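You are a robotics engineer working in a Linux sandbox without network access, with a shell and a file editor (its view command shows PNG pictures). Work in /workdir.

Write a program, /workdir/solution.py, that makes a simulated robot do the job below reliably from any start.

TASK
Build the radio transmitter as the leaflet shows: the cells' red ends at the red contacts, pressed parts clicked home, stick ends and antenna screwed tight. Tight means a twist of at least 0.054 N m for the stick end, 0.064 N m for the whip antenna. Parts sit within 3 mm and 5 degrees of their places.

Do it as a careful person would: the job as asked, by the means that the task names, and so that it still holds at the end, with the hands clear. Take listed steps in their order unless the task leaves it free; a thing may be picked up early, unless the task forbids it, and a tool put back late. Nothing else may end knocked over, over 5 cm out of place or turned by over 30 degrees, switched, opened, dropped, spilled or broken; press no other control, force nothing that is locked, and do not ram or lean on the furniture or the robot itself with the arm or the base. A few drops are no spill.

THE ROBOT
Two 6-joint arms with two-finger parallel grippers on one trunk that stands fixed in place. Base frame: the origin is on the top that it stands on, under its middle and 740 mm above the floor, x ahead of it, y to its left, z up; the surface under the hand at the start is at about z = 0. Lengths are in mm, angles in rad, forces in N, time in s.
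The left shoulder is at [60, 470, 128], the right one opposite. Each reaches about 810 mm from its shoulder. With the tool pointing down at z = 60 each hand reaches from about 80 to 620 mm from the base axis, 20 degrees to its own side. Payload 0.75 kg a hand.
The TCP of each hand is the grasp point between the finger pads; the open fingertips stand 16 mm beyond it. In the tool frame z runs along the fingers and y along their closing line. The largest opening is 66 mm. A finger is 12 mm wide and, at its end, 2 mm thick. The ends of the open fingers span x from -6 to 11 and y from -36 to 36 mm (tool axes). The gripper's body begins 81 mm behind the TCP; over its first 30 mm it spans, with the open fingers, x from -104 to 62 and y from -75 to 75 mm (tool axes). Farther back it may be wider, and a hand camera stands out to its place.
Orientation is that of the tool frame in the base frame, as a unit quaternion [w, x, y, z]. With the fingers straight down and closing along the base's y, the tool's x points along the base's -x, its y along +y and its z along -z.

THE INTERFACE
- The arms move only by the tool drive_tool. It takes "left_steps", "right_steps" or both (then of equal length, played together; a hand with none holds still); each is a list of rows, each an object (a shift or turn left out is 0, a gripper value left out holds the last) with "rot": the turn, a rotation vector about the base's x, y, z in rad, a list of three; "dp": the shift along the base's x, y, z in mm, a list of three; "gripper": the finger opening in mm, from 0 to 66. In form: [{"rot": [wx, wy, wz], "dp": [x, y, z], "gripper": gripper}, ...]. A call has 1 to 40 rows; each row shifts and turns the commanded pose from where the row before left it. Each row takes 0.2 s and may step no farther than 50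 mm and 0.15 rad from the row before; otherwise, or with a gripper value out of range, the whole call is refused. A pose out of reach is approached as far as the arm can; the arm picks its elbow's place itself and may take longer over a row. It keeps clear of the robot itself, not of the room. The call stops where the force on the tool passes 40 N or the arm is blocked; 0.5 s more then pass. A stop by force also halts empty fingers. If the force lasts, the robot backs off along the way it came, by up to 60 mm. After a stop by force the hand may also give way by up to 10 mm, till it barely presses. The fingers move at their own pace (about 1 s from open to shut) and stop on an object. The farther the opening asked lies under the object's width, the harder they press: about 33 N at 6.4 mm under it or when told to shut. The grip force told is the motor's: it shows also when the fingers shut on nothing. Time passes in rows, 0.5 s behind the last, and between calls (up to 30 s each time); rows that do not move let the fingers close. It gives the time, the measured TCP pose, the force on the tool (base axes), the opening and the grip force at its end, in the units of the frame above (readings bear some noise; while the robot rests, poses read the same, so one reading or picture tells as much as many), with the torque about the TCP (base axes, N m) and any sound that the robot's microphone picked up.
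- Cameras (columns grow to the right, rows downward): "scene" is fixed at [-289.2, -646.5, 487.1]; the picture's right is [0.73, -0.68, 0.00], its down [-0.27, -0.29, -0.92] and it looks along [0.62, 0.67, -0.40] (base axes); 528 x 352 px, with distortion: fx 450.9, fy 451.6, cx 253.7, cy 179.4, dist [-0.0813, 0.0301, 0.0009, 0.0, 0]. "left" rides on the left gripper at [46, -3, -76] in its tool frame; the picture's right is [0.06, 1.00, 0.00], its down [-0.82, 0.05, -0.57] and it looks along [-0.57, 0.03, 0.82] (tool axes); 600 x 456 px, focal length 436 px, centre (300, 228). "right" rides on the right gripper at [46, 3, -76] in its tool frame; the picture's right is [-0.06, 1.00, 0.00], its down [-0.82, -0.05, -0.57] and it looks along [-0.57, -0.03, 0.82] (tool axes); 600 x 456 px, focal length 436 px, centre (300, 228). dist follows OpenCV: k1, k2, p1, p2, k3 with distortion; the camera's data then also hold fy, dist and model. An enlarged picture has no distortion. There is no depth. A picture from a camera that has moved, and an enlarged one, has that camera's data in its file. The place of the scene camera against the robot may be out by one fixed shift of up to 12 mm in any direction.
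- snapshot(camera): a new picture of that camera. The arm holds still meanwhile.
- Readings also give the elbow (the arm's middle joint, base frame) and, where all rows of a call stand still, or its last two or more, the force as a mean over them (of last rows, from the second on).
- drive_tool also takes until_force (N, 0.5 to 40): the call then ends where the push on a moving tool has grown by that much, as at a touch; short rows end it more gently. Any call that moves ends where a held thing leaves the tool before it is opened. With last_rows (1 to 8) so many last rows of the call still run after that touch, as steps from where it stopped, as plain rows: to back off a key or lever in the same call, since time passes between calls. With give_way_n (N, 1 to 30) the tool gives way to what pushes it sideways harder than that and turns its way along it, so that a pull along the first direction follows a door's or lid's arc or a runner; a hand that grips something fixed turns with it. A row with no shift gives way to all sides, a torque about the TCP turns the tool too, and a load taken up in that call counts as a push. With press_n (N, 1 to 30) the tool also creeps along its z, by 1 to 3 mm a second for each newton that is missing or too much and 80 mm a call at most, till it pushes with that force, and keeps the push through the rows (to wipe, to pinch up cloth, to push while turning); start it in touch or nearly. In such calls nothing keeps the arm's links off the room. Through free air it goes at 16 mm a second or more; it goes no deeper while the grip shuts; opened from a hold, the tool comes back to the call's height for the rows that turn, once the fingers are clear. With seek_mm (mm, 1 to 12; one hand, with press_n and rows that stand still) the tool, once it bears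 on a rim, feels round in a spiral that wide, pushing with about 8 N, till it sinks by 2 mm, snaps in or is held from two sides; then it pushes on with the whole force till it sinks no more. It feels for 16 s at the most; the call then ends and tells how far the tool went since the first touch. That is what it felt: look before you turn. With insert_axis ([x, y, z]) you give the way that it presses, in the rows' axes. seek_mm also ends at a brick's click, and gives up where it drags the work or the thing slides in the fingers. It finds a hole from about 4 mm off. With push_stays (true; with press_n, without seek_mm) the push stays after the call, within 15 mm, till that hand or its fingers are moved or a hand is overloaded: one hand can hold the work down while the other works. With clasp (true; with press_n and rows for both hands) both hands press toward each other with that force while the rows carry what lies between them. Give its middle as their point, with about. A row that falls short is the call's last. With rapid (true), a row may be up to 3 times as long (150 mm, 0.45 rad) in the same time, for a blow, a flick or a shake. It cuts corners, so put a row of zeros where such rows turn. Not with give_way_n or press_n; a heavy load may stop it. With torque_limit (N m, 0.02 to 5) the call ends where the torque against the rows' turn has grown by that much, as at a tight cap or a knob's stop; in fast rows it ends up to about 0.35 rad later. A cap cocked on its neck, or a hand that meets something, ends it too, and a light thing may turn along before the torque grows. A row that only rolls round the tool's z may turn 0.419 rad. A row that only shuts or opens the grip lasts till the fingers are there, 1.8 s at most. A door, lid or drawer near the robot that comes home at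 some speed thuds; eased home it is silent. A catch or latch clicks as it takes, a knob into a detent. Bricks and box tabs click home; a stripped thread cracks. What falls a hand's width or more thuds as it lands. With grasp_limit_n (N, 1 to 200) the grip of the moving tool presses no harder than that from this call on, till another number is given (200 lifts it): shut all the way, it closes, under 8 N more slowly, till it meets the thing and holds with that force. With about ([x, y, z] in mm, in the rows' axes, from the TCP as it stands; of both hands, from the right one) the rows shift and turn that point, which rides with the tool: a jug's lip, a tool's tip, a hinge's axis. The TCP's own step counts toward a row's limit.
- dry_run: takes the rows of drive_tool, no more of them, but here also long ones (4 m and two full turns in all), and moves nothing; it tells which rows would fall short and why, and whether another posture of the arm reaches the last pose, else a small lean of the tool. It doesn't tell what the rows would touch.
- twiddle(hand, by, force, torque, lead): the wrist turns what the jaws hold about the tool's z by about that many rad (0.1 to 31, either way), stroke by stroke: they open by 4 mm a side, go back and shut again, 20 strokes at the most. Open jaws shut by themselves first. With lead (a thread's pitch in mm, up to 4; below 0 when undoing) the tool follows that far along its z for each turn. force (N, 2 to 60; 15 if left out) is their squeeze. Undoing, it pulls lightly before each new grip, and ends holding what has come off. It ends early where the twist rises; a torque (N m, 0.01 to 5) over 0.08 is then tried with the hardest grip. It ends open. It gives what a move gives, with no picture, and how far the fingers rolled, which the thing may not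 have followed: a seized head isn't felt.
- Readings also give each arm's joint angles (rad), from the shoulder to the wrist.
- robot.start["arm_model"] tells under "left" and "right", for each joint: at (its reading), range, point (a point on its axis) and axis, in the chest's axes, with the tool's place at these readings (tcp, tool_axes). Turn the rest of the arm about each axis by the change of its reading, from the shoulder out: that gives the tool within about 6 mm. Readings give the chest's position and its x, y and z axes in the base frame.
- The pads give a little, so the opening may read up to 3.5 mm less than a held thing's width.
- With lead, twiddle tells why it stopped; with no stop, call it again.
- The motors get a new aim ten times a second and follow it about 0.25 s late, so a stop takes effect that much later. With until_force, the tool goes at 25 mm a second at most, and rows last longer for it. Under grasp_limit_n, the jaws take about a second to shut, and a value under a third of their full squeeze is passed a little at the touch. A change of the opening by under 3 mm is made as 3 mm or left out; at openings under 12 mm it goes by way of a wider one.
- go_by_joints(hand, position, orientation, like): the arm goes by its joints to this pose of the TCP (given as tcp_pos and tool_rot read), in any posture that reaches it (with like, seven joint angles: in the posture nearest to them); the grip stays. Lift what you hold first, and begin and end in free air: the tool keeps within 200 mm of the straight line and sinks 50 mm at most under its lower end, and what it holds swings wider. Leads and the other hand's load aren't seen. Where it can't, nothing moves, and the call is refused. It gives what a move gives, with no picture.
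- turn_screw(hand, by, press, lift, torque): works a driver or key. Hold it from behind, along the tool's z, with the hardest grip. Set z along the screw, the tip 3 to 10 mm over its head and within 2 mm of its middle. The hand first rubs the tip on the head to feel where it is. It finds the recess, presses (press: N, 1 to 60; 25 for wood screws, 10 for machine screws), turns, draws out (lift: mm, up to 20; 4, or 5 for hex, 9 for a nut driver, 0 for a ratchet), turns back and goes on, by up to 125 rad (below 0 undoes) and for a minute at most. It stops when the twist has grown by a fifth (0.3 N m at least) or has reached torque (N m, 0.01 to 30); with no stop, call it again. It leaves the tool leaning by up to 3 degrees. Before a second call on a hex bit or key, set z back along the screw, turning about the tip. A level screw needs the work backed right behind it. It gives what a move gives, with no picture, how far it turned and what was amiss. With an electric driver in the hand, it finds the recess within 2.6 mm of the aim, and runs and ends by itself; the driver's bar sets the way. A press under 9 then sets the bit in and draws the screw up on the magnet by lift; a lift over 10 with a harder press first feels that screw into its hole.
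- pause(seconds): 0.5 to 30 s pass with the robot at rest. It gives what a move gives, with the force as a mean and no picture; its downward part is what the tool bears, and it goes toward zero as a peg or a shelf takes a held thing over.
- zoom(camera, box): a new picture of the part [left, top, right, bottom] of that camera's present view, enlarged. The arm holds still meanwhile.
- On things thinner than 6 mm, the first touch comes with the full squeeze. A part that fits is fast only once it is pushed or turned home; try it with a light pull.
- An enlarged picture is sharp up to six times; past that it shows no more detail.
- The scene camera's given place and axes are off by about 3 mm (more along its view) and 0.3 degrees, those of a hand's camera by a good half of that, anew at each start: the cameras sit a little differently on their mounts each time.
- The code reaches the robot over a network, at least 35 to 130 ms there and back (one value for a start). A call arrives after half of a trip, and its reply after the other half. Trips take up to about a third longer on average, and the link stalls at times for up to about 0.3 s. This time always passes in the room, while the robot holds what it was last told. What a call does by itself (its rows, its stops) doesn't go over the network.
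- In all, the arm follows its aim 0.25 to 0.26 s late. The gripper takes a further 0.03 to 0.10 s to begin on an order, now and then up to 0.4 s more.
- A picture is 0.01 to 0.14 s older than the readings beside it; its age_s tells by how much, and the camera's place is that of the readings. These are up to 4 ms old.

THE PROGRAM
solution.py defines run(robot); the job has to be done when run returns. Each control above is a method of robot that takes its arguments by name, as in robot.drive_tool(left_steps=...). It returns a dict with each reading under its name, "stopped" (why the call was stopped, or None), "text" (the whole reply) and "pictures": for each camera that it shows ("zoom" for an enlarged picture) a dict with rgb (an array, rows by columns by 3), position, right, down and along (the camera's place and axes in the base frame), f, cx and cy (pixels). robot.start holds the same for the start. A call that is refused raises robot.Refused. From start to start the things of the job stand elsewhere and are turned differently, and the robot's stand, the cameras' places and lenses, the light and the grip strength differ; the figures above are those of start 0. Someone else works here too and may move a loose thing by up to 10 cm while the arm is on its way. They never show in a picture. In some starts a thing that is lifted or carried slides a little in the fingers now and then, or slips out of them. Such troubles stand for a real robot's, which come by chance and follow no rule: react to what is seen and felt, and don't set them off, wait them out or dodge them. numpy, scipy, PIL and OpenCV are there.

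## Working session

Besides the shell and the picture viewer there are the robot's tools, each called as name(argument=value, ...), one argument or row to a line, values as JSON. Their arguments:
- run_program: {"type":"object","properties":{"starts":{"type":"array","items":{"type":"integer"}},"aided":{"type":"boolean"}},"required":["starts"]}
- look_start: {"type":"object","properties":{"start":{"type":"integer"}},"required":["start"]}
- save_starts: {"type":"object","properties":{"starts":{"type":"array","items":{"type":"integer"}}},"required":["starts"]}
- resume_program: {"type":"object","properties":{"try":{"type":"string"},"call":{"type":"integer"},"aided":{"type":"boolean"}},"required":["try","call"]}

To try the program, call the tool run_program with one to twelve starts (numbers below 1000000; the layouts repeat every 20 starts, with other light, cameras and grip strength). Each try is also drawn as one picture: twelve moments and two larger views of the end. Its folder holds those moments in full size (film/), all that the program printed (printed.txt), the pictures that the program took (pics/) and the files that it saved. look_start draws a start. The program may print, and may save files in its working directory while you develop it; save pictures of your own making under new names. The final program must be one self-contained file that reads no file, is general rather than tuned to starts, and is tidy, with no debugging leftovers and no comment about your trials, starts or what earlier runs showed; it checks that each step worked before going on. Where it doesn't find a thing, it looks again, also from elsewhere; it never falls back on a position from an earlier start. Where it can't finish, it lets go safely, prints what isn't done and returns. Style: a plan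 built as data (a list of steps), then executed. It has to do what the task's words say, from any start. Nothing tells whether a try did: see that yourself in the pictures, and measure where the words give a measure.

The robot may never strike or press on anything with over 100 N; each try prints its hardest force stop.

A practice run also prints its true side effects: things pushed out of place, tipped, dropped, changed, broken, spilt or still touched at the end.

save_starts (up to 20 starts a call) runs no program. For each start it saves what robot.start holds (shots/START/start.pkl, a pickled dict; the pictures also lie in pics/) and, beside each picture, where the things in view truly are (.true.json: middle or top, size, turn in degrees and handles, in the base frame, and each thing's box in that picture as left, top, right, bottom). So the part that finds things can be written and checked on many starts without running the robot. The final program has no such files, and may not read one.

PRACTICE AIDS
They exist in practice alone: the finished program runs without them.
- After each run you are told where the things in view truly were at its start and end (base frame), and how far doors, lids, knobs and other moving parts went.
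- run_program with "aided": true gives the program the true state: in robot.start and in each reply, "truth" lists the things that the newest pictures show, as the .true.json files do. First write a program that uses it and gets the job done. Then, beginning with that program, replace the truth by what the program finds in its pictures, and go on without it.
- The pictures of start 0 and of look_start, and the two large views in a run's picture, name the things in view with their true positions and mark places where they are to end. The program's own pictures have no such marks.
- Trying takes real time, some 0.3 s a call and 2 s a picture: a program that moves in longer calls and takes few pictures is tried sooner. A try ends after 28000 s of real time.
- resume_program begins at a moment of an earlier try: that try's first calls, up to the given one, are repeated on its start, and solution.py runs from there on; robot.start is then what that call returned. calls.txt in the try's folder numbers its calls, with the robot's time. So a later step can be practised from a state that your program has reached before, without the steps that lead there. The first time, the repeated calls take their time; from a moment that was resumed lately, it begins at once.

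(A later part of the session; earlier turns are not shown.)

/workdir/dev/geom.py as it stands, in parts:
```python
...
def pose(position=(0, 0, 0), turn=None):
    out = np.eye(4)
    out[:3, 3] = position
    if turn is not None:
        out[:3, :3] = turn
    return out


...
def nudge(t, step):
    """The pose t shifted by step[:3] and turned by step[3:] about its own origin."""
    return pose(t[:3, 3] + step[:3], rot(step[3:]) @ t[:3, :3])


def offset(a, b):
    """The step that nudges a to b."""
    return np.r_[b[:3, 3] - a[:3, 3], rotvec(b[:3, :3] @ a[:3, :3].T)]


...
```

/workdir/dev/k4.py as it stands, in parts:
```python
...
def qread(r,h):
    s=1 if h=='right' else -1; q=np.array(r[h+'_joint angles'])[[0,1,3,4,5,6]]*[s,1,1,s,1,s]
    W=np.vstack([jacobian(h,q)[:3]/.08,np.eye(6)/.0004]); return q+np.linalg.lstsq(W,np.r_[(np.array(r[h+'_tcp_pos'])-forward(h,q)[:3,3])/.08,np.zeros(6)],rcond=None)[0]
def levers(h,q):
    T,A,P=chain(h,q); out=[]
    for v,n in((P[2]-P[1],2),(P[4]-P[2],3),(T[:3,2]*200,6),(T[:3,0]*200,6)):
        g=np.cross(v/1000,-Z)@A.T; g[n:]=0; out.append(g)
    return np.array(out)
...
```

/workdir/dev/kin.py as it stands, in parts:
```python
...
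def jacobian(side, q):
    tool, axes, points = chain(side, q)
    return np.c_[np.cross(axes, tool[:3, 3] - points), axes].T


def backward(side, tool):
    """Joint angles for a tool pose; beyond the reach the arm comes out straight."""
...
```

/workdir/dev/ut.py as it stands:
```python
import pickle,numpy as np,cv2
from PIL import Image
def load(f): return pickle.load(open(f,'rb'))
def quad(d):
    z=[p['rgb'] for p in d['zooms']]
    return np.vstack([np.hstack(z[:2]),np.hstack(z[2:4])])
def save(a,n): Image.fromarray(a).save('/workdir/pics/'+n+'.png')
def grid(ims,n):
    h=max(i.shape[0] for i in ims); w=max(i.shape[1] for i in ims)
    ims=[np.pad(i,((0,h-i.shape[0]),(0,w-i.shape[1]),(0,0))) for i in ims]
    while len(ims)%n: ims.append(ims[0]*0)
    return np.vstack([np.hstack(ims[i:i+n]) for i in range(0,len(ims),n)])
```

View /workdir/start0/pics/000_scene.png

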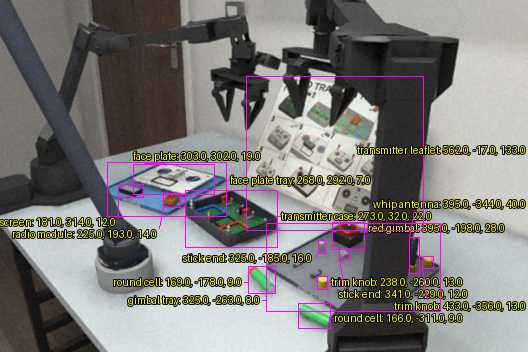

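```bash
cd /workdir; head -c 2500 runs/007_start0/calls.txt; echo; python3 - <<'E'
import pickle
L=pickle.load(open('runs/007_start0/log.pkl','rb'))
for h,T,r in L[:3]: print(r['text'],'\n---')
import collections
print(collections.Counter([r['text'].split('\n')[0][:150] for h,T,r in L]))
print(collections.Counter([str(r['stopped'])[:150] for h,T,r in L]))
E
```

```text
1 1.7 s go_by_joints
2 3.2 s go_by_joints
3 8.4 s drive_tool
4 14.4 s drive_tool
5 17.0 s drive_tool
6 21.6 s drive_tool
7 25.2 s drive_tool
8 27.6 s drive_tool
9 29.2 s drive_tool
10 30.9 s drive_tool
11 32.7 s drive_tool
12 37.1 s drive_tool
13 39.3 s drive_tool
14 41.3 s drive_tool
15 44.5 s drive_tool
16 47.5 s drive_tool
17 50.7 s drive_tool
18 53.1 s drive_tool
19 55.5 s drive_tool
20 58.1 s drive_tool
21 60.7 s drive_tool
22 65.9 s drive_tool
23 68.1 s drive_tool
24 71.5 s drive_tool
25 74.8 s drive_tool
26 77.2 s drive_tool
27 79.2 s drive_tool
28 83.2 s drive_tool
29 85.2 s drive_tool
30 90.4 s drive_tool
31 92.2 s drive_tool
32 94.4 s drive_tool
33 97.2 s drive_tool
34 102.2 s drive_tool
35 104.4 s drive_tool
36 107.0 s drive_tool
37 109.7 s drive_tool
38 111.7 s drive_tool
39 113.9 s drive_tool
40 119.7 s drive_tool
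41 125.3 s drive_tool
42 127.5 s drive_tool
43 129.5 s drive_tool
44 131.3 s drive_tool
45 134.5 s drive_tool
46 136.7 s drive_tool
47 138.9 s drive_tool
48 142.7 s drive_tool
49 144.5 s drive_tool
50 148.3 s drive_tool
51 151.5 s drive_tool
52 153.9 s drive_tool
53 155.5 s drive_tool
54 159.9 s drive_tool
55 163.7 s drive_tool
56 165.7 s drive_tool
57 168.3 s drive_tool
58 170.3 s drive_tool
59 172.3 s drive_tool
60 175.9 s drive_tool
61 179.2 s drive_tool
62 182.4 s drive_tool
63 186.0 s drive_tool
64 187.8 s drive_tool
65 190.8 s drive_tool
66 195.2 s drive_tool
67 198.2 s drive_tool
68 200.1 s drive_tool
69 203.1 s drive_tool
70 205.3 s drive_tool
71 208.1 s drive_tool
72 211.9 s drive_tool
73 213.7 s drive_tool
74 216.5 s drive_tool
75 221.1 s drive_tool
76 223.3 s drive_tool
77 226.3 s drive_tool
78 229.5 s drive_tool
79 233.1 s drive_tool
80 234.6 s drive_tool
81 238.0 s drive_tool
82 241.4 s drive_tool
83 245.2 s drive_tool
84 248.0 s drive_tool
85 251.4 s drive_tool
86 254.2 s drive_tool
87 258.4 s drive_tool
88 264.0 s drive_tool
89 266.8 s drive_tool
90 269.2 s drive_tool
91 272.0 s drive_tool
92 275.6 s drive_tool
93 278.4 s drive_tool
94 282.2 s drive_tool
95 284.9 s drive_tool
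96 287.7 s drive_tool
97 288.9 s pause
98 289.0 s snapshot
99 289.1 s snapshot
100 289.2 s zoom
101 293.8 s drive_tool
102 294.9 s pause
103 295.0 s snapshot
104 295.1 s snapshot
105 295.2 s zoom
106 298.1 s drive_tool
107 299.2 s pause
108 299.3 s snapshot
109 299.4 s snapshot
110 299.5 s zoom
111 302.4 s drive_tool
112 303.5 s pause
113 303.7 s snapshot
114 303.8 s snapshot
115 303.9 s zoom
116 306.6 s drive_tool
117 310.0 s drive_tool
118 312.0
time: 8.4
left_tcp_pos: [303.6, 71.4, 102.7]
left_tool_rot: [-0.008, 0.945, 0.327, -0.002]
left_contact_force: [-2.9, 5.6, 0.2]
left_mean force: [-3.9, 6.89, -0.88]
left_torque: [0.02, -0.07, -0.01]
left_width: 66.0
left_finger_force: 0.0
left_joint angles: [1.023, 0.429, 0.0, 1.388, 0.0, 1.339, -1.454]
left_elbow: [153.0, 317.0, 375.9]
right_tcp_pos: [300.0, -299.6, 213.4]
right_tool_rot: [-0.008, -0.002, 1.0, -0.006]
right_contact_force: [4.3, 3.8, 1.2]
right_mean force: [4.36, 3.31, 1.3]
right_torque: [-0.09, 0.1, 0.01]
right_width: 66.0
right_finger_force: 0.1
right_joint angles: [0.618, -0.199, 0.0, 1.838, -0.002, 1.522, 0.614]
right_elbow: [59.0, -469.9, 434.0]
left joints allow a turn about the tool's z of: [1.571, -4.363]
chest position: [0.2, -0.1, 127.9]
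chest axes: [[1.0, 0.0, 0.0], [0.0, 1.0, 0.0], [0.0, 0.0, 1.0]] 
---
time: 14.4
left_tcp_pos: [296.4, 232.1, 147.8]
left_tool_rot: [-0.167, -0.251, 0.953, -0.029]
left_contact_force: [6.4, -4.8, 1.0]
left_mean force: [7.17, -4.58, 0.17]
left_torque: [0.22, 0.1, -0.07]
left_width: 66.0
left_finger_force: 0.1
left_joint angles: [0.614, 0.058, 0.0, 1.81, 0.297, 1.454, 1.066]
left_elbow: [123.0, 426.0, 423.9]
right_tcp_pos: [300.0, -299.6, 213.5]
right_tool_rot: [-0.007, -0.002, 1.0, -0.006]
right_contact_force: [3.8, 3.0, 0.2]
right_mean force: [3.44, 2.69, 0.86]
right_torque: [-0.09, 0.04, -0.03]
right_width: 66.0
right_finger_force: 0.1
right_joint angles: [0.618, -0.201, 0.0, 1.84, -0.002, 1.522, 0.614]
right_elbow: [58.7, -470.9, 434.2]
left joints allow a turn about the tool's z of: [4.014, -1.92]
chest position: [0.2, -0.1, 127.9]
chest axes: [[1.0, 0.0, 0.0], [0.0, 1.0, 0.0], [0.0, 0.0, 1.0]] 
---
time: 17.0
left_tcp_pos: [169.1, 279.4, 102.4]
left_tool_rot: [-0.009, 0.175, 0.985, 0.006]
left_contact_force: [3.5, -5.3, 0.2]
left_mean force: [2.76, -4.72, 0.32]
left_torque: [0.15, 0.14, 0.09]
left_width: 66.0
left_finger_force: 0.1
left_joint angles: [1.045, -0.351, 0.0, 2.363, 0.007, 1.152, 0.689]
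left_elbow: [36.1, 511.0, 430.0]
right_tcp_pos: [299.9, -299.7, 213.5]
right_tool_rot: [-0.007, -0.002, 1.0, -0.006]
right_contact_force: [2.8, 2.6, 0.8]
right_mean force: [2.85, 2.53, 0.6]
right_torque: [-0.06, 0.05, 0.0]
right_width: 66.0
right_finger_force: 0.0
right_joint angles: [0.618, -0.201, 0.0, 1.84, -0.002, 1.522, 0.614]
right_elbow: [58.7, -470.9, 434.2]
left joints allow a turn about the tool's z of: [3.665, -2.269]
chest position: [0.2, -0.1, 127.9]
chest axes: [[1.0, 0.0, 0.0], [0.0, 1.0, 0.0], [0.0, 0.0, 1.0]] 
---
Counter({'time: 8.4': 1, 'time: 14.4': 1, 'time: 17.0': 1, 'time: 21.6': 1, 'time: 25.2': 1, 'time: 27.6': 1, 'time: 29.2': 1, 'time: 30.9': 1, 'time: 32.7': 1, 'time: 37.1': 1, 'time: 39.3': 1, 'time: 41.3': 1, 'time: 44.5': 1, 'time: 47.5': 1, 'time: 50.7': 1, 'time: 53.1': 1, 'time: 55.5': 1, 'time: 58.1': 1, 'time: 60.7': 1, 'time: 65.9': 1, 'time: 68.1': 1, 'time: 71.5': 1, 'time: 74.8': 1, 'time: 77.2': 1, 'time: 79.2': 1, 'time: 83.2': 1, 'time: 85.2': 1, 'time: 90.4': 1, 'time: 92.2': 1, 'time: 94.4': 1, 'time: 97.2': 1, 'time: 102.2': 1, 'time: 104.4': 1, 'time: 107.0': 1, 'time: 109.7': 1, 'time: 111.7': 1, 'time: 113.9': 1, 'time: 119.7': 1, 'time: 125.3': 1, 'time: 127.5': 1, 'time: 129.5': 1, 'time: 131.3': 1, 'time: 134.5': 1, 'time: 138.9': 1, 'time: 142.7': 1, 'time: 144.5': 1, 'time: 148.3': 1, 'time: 151.5': 1, 'time: 153.9': 1, 'time: 155.5': 1, 'time: 159.9': 1, 'time: 163.7': 1, 'time: 165.7': 1, 'time: 168.3': 1, 'time: 170.3': 1, 'time: 172.3': 1, 'time: 175.9': 1, 'time: 179.2': 1, 'time: 182.4': 1, 'time: 186.0': 1, 'time: 187.8': 1, 'time: 190.8': 1, 'time: 195.2': 1, 'time: 198.2': 1, 'time: 200.1': 1, 'time: 203.1': 1, 'time: 205.3': 1, 'time: 208.1': 1, 'time: 211.9': 1, 'time: 213.7': 1, 'time: 216.5': 1, 'time: 221.1':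 1, 'time: 223.3': 1, 'time: 226.3': 1, 'time: 229.5': 1, 'time: 233.1': 1, 'time: 234.6': 1, 'time: 238.0': 1, 'time: 241.4': 1, 'time: 245.2': 1, 'time: 248.0': 1, 'time: 251.4': 1, 'time: 254.2': 1, 'time: 258.4': 1, 'time: 264.0': 1, 'time: 266.8': 1, 'time: 269.2': 1, 'time: 272.0': 1})
Counter({'None': 88})
```

```bash
cd /workdir/dev; cat > k5.py <<'E'
from k4 import *
for run in('007_start0','007_start8'):
    L=load(f'../runs/{run}/log.pkl'); prev=None; t0=0
    for i,(h,T,r) in enumerate(L):
        if h!='left' and run=='007_start8': continue
        M=pose(r[h+'_tcp_pos'],Rotation.from_quat(np.roll(r[h+'_tool_rot'],-1)).as_matrix()); d=offset(T,M)
        extra=[l for l in r['text'].split('\n') if not l.startswith(('time','left_','right_','chest'))and 'joints allow' not in l]
        q=qread(r,h)
        print(i,h[0],d[:3].round(1),np.degrees(d[3:]).round(1),((backward(h,T)-q)*1e3).round(0),q,extra)
        if i>55: break
    break
E
python3 k5.py | cut -c1-330
```

```text
0 l [-0.2  4.3 -6.2] [0.8 0.5 0.1] [ -4.  -3. -16.  -0.   4.  -4.] [-1.02  0.43  1.39  0.    1.34  1.45] []
1 l [-1.  -0.5 -8.8] [ 1.3  1.1 -0.6] [  6. -26.  -0.  -6.  -3.  -2.] [-0.61  0.06  1.81 -0.3   1.45 -1.07] []
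2 l [-1.5  0.7 -5.8] [0.9 0.9 0.4] [ -2. -22.  -4.   7.   2.   0.] [-1.05 -0.35  2.36 -0.01  1.15 -0.69] []
3 l [-3.2  0.4 -6.6] [0.9 0.4 0. ] [ 8. -8. -9. -6.  3.  5.] [-0.93  0.33  1.45 -0.29  1.38  1.59] []
4 l [-3.4 -1.1 -6.3] [ 0.4  0.7 -0.4] [  7. -10. -10.   5.   4.  -2.] [-0.89  0.37  1.39  0.13  1.88  0.29] []
5 l [-1.6 -0.9 -8.9] [1.  1.1 0.2] [  6. -22.  -3.  -2.  -2.   7.] [-0.76 -0.09  1.93 -0.12  1.08  0.43] []
6 l [-2.4  1.1 -6. ] [ 0.4  0.3 -0.3] [  3.  -5. -13.   0.   7.  -3.] [-0.87  0.2   1.65 -0.    1.3   0.04] []
7 l [-2.  -0.8 -6.9] [ 1.5  0.9 -0.2] [  6. -26.   8.   1. -14.   1.] [-1.03 -0.02  1.94  0.03  1.17 -0.31] []
8 l [-1.5 -2.  -4.4] [ 0.7  0.5 -0.4] [ 11. -17.   0.  -2.   2.   4.] [-0.76 -0.24  2.19  0.    1.2  -0.37] []
9 l [-1.   0.4 -7.8] [0.9 0.5 0.1] [  2. -10.  -9.  -3.   2.   4.] [-0.95  0.5   1.02 -0.09  1.62  1.35] []
10 l [ -1.7  -1.3 -10.4] [ 1.6  0.9 -0.1] [  4. -28.   0.   2.  -3.   0.] [-1.18  0.06  1.69 -0.    1.42  0.81] []
11 l [-1.1  0.1 -7.5] [ 0.9  0.4 -0.2] [  2. -13.  -4.   0.  -0.  -2.] [-1.26  0.49  1.12 -0.    1.55  0.61] []
12 l [-1.  -1.3 -5.5] [0.5 1.  0.1] [  0. -22.  -2.   7.   4.  -1.] [-0.94 -0.34  2.25  0.14  1.34  1.01] []
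13 l [-3.9  1.  -4.4] [ 0.5  0.5 -0.5] [  7.  -2. -15.  -1.   3.  -1.] [-0.69 -0.2   2.07  0.03  1.44  0.19] []
14 l [-5.8 -1.1 -6.1] [ 0.7  1.  -0.4] [ 10.  -6. -15.   0.  -3.   4.] [-0.47  0.03  1.83 -0.    1.31 -0.78] []
15 l [-1.5 -0.3 -6.5] [ 0.7  0.4 -0.1] [  4. -10.  -7.  -2.   3.   2.] [-0.91  0.31  1.35  0.    1.49 -0.64] []
16 l [ 1.3 -3.6 -5.8] [ 0.8  0.1 -0.3] [  4. -26.   4.  -3.   6.  -1.] [-1.06 -0.25  1.98  0.    1.43 -1.4 ] []
17 l [-5.7 -0.9 -5. ] [ 0.6  0.6 -0.2] [  9.   1. -19.  -4.   7.   5.] [-0.26  0.12  1.87 -0.38  1.33 -1.09] []
18 l [-4.2 -0.4 -6.6] [0.7 0.6 0.1] [  7.  -6. -15.   0.   7.   5.] [-0.73  0.49  1.29 -0.3   1.69 -0.77] []
19 l [  1.8  -0.4 -11.5] [1.4 1.1 0.3] [ -4. -30.   2.   2.  -4.  -1.] [-0.99  0.19  1.48 -0.    1.5   1.38] []
20 l [ 0.6 -1.3 -8.3] [ 0.8  0.6 -0.2] [ -0. -26.  21.   2. -11.  -4.] [-1.12  0.81  0.51 -0.    1.84  1.46] []
21 l [ 0.  -2.5 -3.8] [ 0.4  0.9 -0.5] [  5. -22.   6.   3.  -3.  -5.] [-0.65 -0.3   2.14 -0.    1.33  0.73] []
22 l [-0.8  1.8 -5.4] [ 0.9  0.1 -0.5] [ 2. -9. -4. -3. -5. -6.] [-1.23  0.53  1.14 -0.02  1.58 -0.24] []
23 l [  0.8  -2.7 -11.7] [ 0.9  0.9 -0.1] [  2. -35.  11.   2.  -0.   2.] [-0.85  0.46  1.32  0.07  1.71  0.22] []
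24 l [ 0.2  2.4 -8. ] [ 1.2  1.2 -0.3] [ -5. -19.   3.   2. -13. -11.] [-0.86  0.46  1.19 -0.    1.53 -0.27] []
25 l [  4.6  -2.  -11.7] [0.9 0.6 3.9] [-17. -42.  17.  13.  -9.  49.] [-1.34  0.18  1.54  0.3   1.58  1.14] ["left hand out of reach, approached as far as the arm can: row 17 (row 17: the arm would meet the robot's body; short by 6.0 mm and 0.07 rad)"]
26 l [ 4.9 -1.5 -8.8] [1.  1.2 3.3] [-17. -37.   8.   9.  -0.  41.] [-0.96 -0.16  1.89 -0.01  1.44  1.08] []
27 l [ 3.6  2.3 -8.4] [ 0.6 -0.   3.7] [ -9. -13. -12.  -5.  15.  58.] [-1.06  0.15  1.66  0.    1.34 -1.49] []
28 l [ 3.4  1.1 -8.4] [ 0.2 -0.1  3.7] [ -7.  -7. -18.  -2.  21.  57.] [-1.15  0.28  1.36  0.    1.5  -1.2 ] []
29 l [ 1.8  1.1 -7.4] [0.3 0.  3.4] [-3. -9. -9. -2. 14. 56.] [-0.88  0.54  1.17  0.    1.44 -1.2 ] []
30 l [  7.1  -2.1 -10. ] [1.6 0.4 3.7] [ -3. -31.   3.  -2.  24.  60.] [-0.41  0.02  1.75 -0.21  1.69 -0.66] []
31 l [ 6.4 -0.9 -8.1] [1.1 1.7 3.9] [-29. -40.  12.  17.  -4.  36.] [-1.05 -0.16  1.96 -0.02  1.37  0.96] []
32 l [ 3.5 -0.2 -8.1] [0.1 1.1 3.5] [-12. -27.  12.  14.  -3.  44.] [-0.79  0.29  1.44  0.04  1.48  0.84] []
33 l [ 7.4 -1.9 -6.6] [0.8 1.1 3.7] [-27. -46.   9.   6.  14.  38.] [-0.82 -0.48  2.29 -0.01  1.36  1.44] []
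34 l [ 2.7  0.  -9.3] [0.2 1.3 3.5] [-10. -27.   8.  14.  -1.  45.] [-0.73  0.29  1.53 -0.01  1.34  0.89] []
35 l [  5.5  -3.  -13.2] [1.2 1.7 3.8] [-12. -49.  16.  10.  -4.  53.] [-0.87  0.07  1.63 -0.01  1.47  1.23] []
36 l [  4.8   1.1 -10. ] [1.  1.2 3.8] [-13. -30.  19.   9. -13.  53.] [-1.01  0.59  1.01 -0.01  1.56  1.26] []
37 l [ 2.7 -2.4 -9.2] [0.2 0.3 3.1] [ -0. -27.  -7.  -0.  27.  54.] [-0.77 -0.24  2.12  0.    1.26 -1.29] []
38 l [  1.7  -1.9 -18.8] [0.6 0.5 3.5] [ -6. -74.  77.   9. -37.  47.] [-1.1   0.97  0.5   0.35  1.85  1.18] []
39 l [  3.5  -1.6 -20.5] [1.9 1.5 3.5] [ -9. -50.  13.   9.  -6.  50.] [-1.11  0.52  1.08 -0.01  1.58  0.5 ] []
40 l [  1.4  -1.5 -12.8] [1.7 1.7 3.4] [ -6. -41.   9.  10. -10.  53.] [-0.99  0.11  1.63 -0.01  1.44  1.17] []
41 l [-0.6 -2.4 -7.7] [0.6 1.3 3.3] [  0. -23.   7.  10.  -7.  56.] [-0.86  0.26  1.35 -0.01  1.55  0.9 ] []
42 l [ 2.2 -1.3 -9.3] [-0.1  0.6  3.5] [ -7. -17.  -7.  10.  16.  52.] [-0.86  0.26  1.41 -0.01  1.48 -0.36] []
43 r [ 1.8 -0.5 -0.8] [-0.2 -0.5 -0.2] [ 1. -1.  1.  7.  4. -4.] [ 0.87 -0.06  2.02  0.17  1.64  0.35] []
44 r [-4.2 -2.4 -4.2] [-1.1  1.  -0. ] [ -5.  -5.  -6.   8. -14.  -8.] [ 0.73  0.18  1.66  0.32  1.24 -1.36] []
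45 r [ 0.3  1.8 -7.3] [-0.9  1.1  0.1] [ -7. -29.   9.   6.  -6.  -8.] [ 0.57 -0.03  1.96  0.18  1.13 -1.04] []
46 r [-0.8 -4.2 -5.3] [-0.6  0.1  0.1] [  2.   1. -20.   2.   7.   5.] [ 1.08  0.14  1.65 -0.    1.36  1.16] []
47 r [-0.7 -0.6 -7.4] [-1.   1.4  0. ] [  0. -26.   4.   0.  -9.   2.] [ 0.63 -0.01  1.98 -0.    1.2  -0.61] []
48 r [-4.2 -1.2 -5.9] [-0.4  0.9 -0. ] [ -3.  -4. -16.  -2.   2.  -3.] [ 0.56  0.08  1.77  0.    1.31 -1.44] []
49 r [ 0.3  0.1 -5.1] [-0.7  0.9 -0.1] [ -1. -20.   4.   2.  -5.  -0.] [ 0.57 -0.08  1.95 -0.    1.3  -1.09] []
50 r [-0.3 -0.2 -5.6] [-0.8  0.6 -0.1] [  2. -16.  -4.  -3.   2.   3.] [ 0.95 -0.22  2.06 -0.04  1.3   1.26] []
51 r [-2.7 -4.9 -5.5] [-0.7  0.6 -0.2] [  2.   2. -21.  -2.   2.  -2.] [ 1.02  0.18  1.64  0.    1.34 -0.26] []
52 r [ -2.9  -0.9 -14.3] [-1.5  1.7 -0.3] [ -4. -24. -16.   2.  -0.  -7.] [ 0.7   0.16  1.57 -0.    1.46 -1.18] []
53 r [ -0.4  -0.9 -11.2] [-1.1  1.2  0. ] [  2. -23.  -8.  -2.  -1.   3.] [ 0.85  0.14  1.58  0.    1.45 -0.1 ] []
54 r [-2.8 -1.7 -6.8] [-0.7  0.4  0. ] [ -3.   1. -27.   3.  12.  -0.] [0.83 0.72 0.87 0.08 1.83 0.3 ] []
55 r [ -3.9  -0.4 -24.2] [-2.6  1.5  0.1] [ -5. -37. -18.  -3.   0.  -1.] [1.1  0.6  0.94 0.   1.65 0.66] []
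56 r [ -3.7   0.3 -15.1] [-1.4  1.3 -0.2] [ -8. -26. -15.   2.   7. -11.] [ 0.8   0.24  1.57 -0.    1.37 -1.19] []
```

```bash
cd /workdir/dev; cat > k6.py <<'E'
from k4 import *
for run in('007_start0','007_start8'):
    L=load(f'../runs/{run}/log.pkl')
    for h in('left','right'):
        E=[];TAU=[];G=[];SG=[];prev=None;Q=[]
        for hh,T,r in L:
            if hh!=h: continue
            if 'out of reach' in r['text']: break
            q=qread(r,h); qc=backward(h,T)
            if prev is not None and qc[2]>.8:
                d=offset(prev,T); sg=qc-backward(h,nudge(T,-d*.1))
                J=jacobian(h,q); J[:3]/=1000
                E.append(qc-q);TAU.append(J.T@np.r_[r[h+'_mean force'],r[h+'_torque']]);G.append(levers(h,q));SG.append(np.clip(sg/.004,-1,1));Q.append(q)
            prev=T
        E,TAU,G,SG=map(np.array,(E,TAU,G,SG)); print(run,h,len(E))
        if len(E)<12: continue
        for j in range(6):
            g=G[:,0,j]+G[:,1,j]*.55+G[:,2,j]*.2 if j==1 else G[:,1,j]*.55+G[:,2,j]*.2
            A=np.c_[TAU[:,j],np.ones(len(E)),g]; x=np.linalg.lstsq(A,E[:,j]*1e3,rcond=1e-4)[0]
            B=np.c_[SG[:,j],np.ones(len(E)),g,SG[:,j]*abs(g)]; y=np.linalg.lstsq(B,E[:,j]*1e3,rcond=1e-4)[0]
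            z=np.linalg.lstsq(B,TAU[:,j],rcond=1e-4)[0]
            print(j,'by tau',x,(A@x-E[:,j]*1e3).std().round(2),'by sign',y,(B@y-E[:,j]*1e3).std().round(2),'tau',z,(B@z-TAU[:,j]).std().round(2),'g',g.mean().round(2))
E
python3 k6.py
```

```text
007_start0 left 23
0 by tau [-4.68  3.9   0.  ] 3.93 by sign [2.3  4.23 0.   0.  ] 3.4 tau [ 0.02 -0.04  0.    0.  ] 0.24 g 0.0
1 by tau [ 23.   -15.8  -27.06] 8.51 by sign [ 10.09  -2.39 -60.93   7.24] 4.43 tau [ 0.03 -0.19  1.8   0.22] 0.16 g 0.25
2 by tau [ -2.86 -51.6  306.16] 5.05 by sign [  52.35  -36.48  209.41 -295.77] 4.74 tau [ -0.16  -1.63  10.56 -12.28] 0.28 g 0.16
3 by tau [  -2.76    0.83 -439.36] 2.58 by sign [   1.9     0.57 -269.53   85.84] 1.99 tau [-0.08 -0.    5.62 -0.04] 0.08 g 0.0
4 by tau [   0.59   -0.97 -298.04] 5.21 by sign [   4.34   -1.54 -283.33 -258.82] 4.1 tau [ 0.46 -0.04 58.34 68.51] 1.23 g -0.0
5 by tau [7.17 0.24 0.  ] 4.02 by sign [ 2.55  0.39  0.   -0.  ] 3.17 tau [-0.01 -0.01 -0.    0.  ] 0.02 g 0.0
007_start0 right 42
0 by tau [-0.27  0.1   0.  ] 4.1 by sign [1.61 0.27 0.   0.  ] 3.8 tau [-0.01  0.    0.    0.  ] 0.18 g 0.0
1 by tau [ -8.   -36.23 100.64] 10.95 by sign [  5.44  -2.11 -40.58  21.93] 5.99 tau [-0.01 -1.03  5.28  0.03] 0.28 g 0.28
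2 by tau [  -2.96    3.04 -100.61] 6.4 by sign [ -5.51  -2.09 -64.49  76.48] 6.55 tau [  2.51  -0.59   2.4  -29.19] 0.73 g 0.16
3 by tau [   0.73   -1.25 -646.4 ] 2.8 by sign [   2.74   -0.81 -862.88 -623.08] 2.35 tau [ -0.01   0.01  -2.49 -14.31] 0.07 g -0.0
4 by tau [   0.86    0.82 -263.09] 5.33 by sign [   3.61    0.27 -486.99 -626.82] 4.85 tau [  0.6    0.06 109.8   71.4 ] 1.28 g -0.0
5 by tau [-136.19    0.79    0.  ] 5.05 by sign [ 4.28 -0.3   0.   -0.  ] 4.06 tau [-0.01  0.01 -0.    0.  ] 0.02 g 0.0
007_start8 left 23
0 by tau [-4.5   2.91  0.  ] 3.17 by sign [2.19 3.25 0.   0.  ] 2.5 tau [-0.04 -0.05  0.    0.  ] 0.2 g 0.0
1 by tau [ 14.76 -12.62 -29.08] 9.65 by sign [  3.67   1.42 -79.66  38.3 ] 4.59 tau [ 0.01 -0.32  2.45  0.33] 0.21 g 0.25
2 by tau [ -2.92 -32.95 176.66] 3.07 by sign [ 20.74 -20.59  98.25 -93.99] 3.24 tau [ -0.25  -2.86  18.13 -11.5 ] 0.4 g 0.16
3 by tau [ -11.39    0.74 -186.08] 2.79 by sign [   2.67    0.46 -109.12   14.91] 2.17 tau [-0.04 -0.   11.31  3.36] 0.09 g 0.0
4 by tau [   0.51   -0.75 -385.41] 4.15 by sign [  2.32  -0.71 -40.09 220.66] 3.42 tau [ 0.58 -0.12 48.57 39.46] 1.2 g -0.0
5 by tau [46.39 -0.31 -0.  ] 4.32 by sign [ 2.39  0.25 -0.   -0.  ] 3.89 tau [-0.    0.01 -0.   -0.  ] 0.03 g -0.0
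007_start8 right 42
0 by tau [ 4.46 -0.64  0.  ] 3.41 by sign [ 1.45 -0.49  0.    0.  ] 3.21 tau [0.02 0.   0.   0.  ] 0.18 g 0.0
1 by tau [  3.22 -24.36  43.51] 10.71 by sign [  2.71  -2.97 -35.81  29.89] 5.85 tau [-0.34 -0.82  4.09  1.51] 0.24 g 0.28
2 by tau [  -3.36   21.19 -218.38] 4.98 by sign [ -29.85   41.72 -340.38  227.94] 5.79 tau [ -0.33   0.21  -2.43 -10.98] 0.77 g 0.16
3 by tau [ -12.72   -0.99 -511.03] 2.82 by sign [   2.93   -0.71 -542.01 -276.79] 2.55 tau [ -0.05   0.01  -8.45 -14.14] 0.07 g -0.0
4 by tau [   1.66    0.6  -167.96] 4.4 by sign [  2.25   0.52 -43.61 -60.89] 4.6 tau [  0.61   0.05 111.    68.12] 1.23 g -0.0
5 by tau [-36.47  -1.04   0.  ] 4.72 by sign [ 3.16 -0.92  0.   -0.  ] 3.71 tau [-0.01 -0.01  0.   -0.  ] 0.03 g 0.0
```

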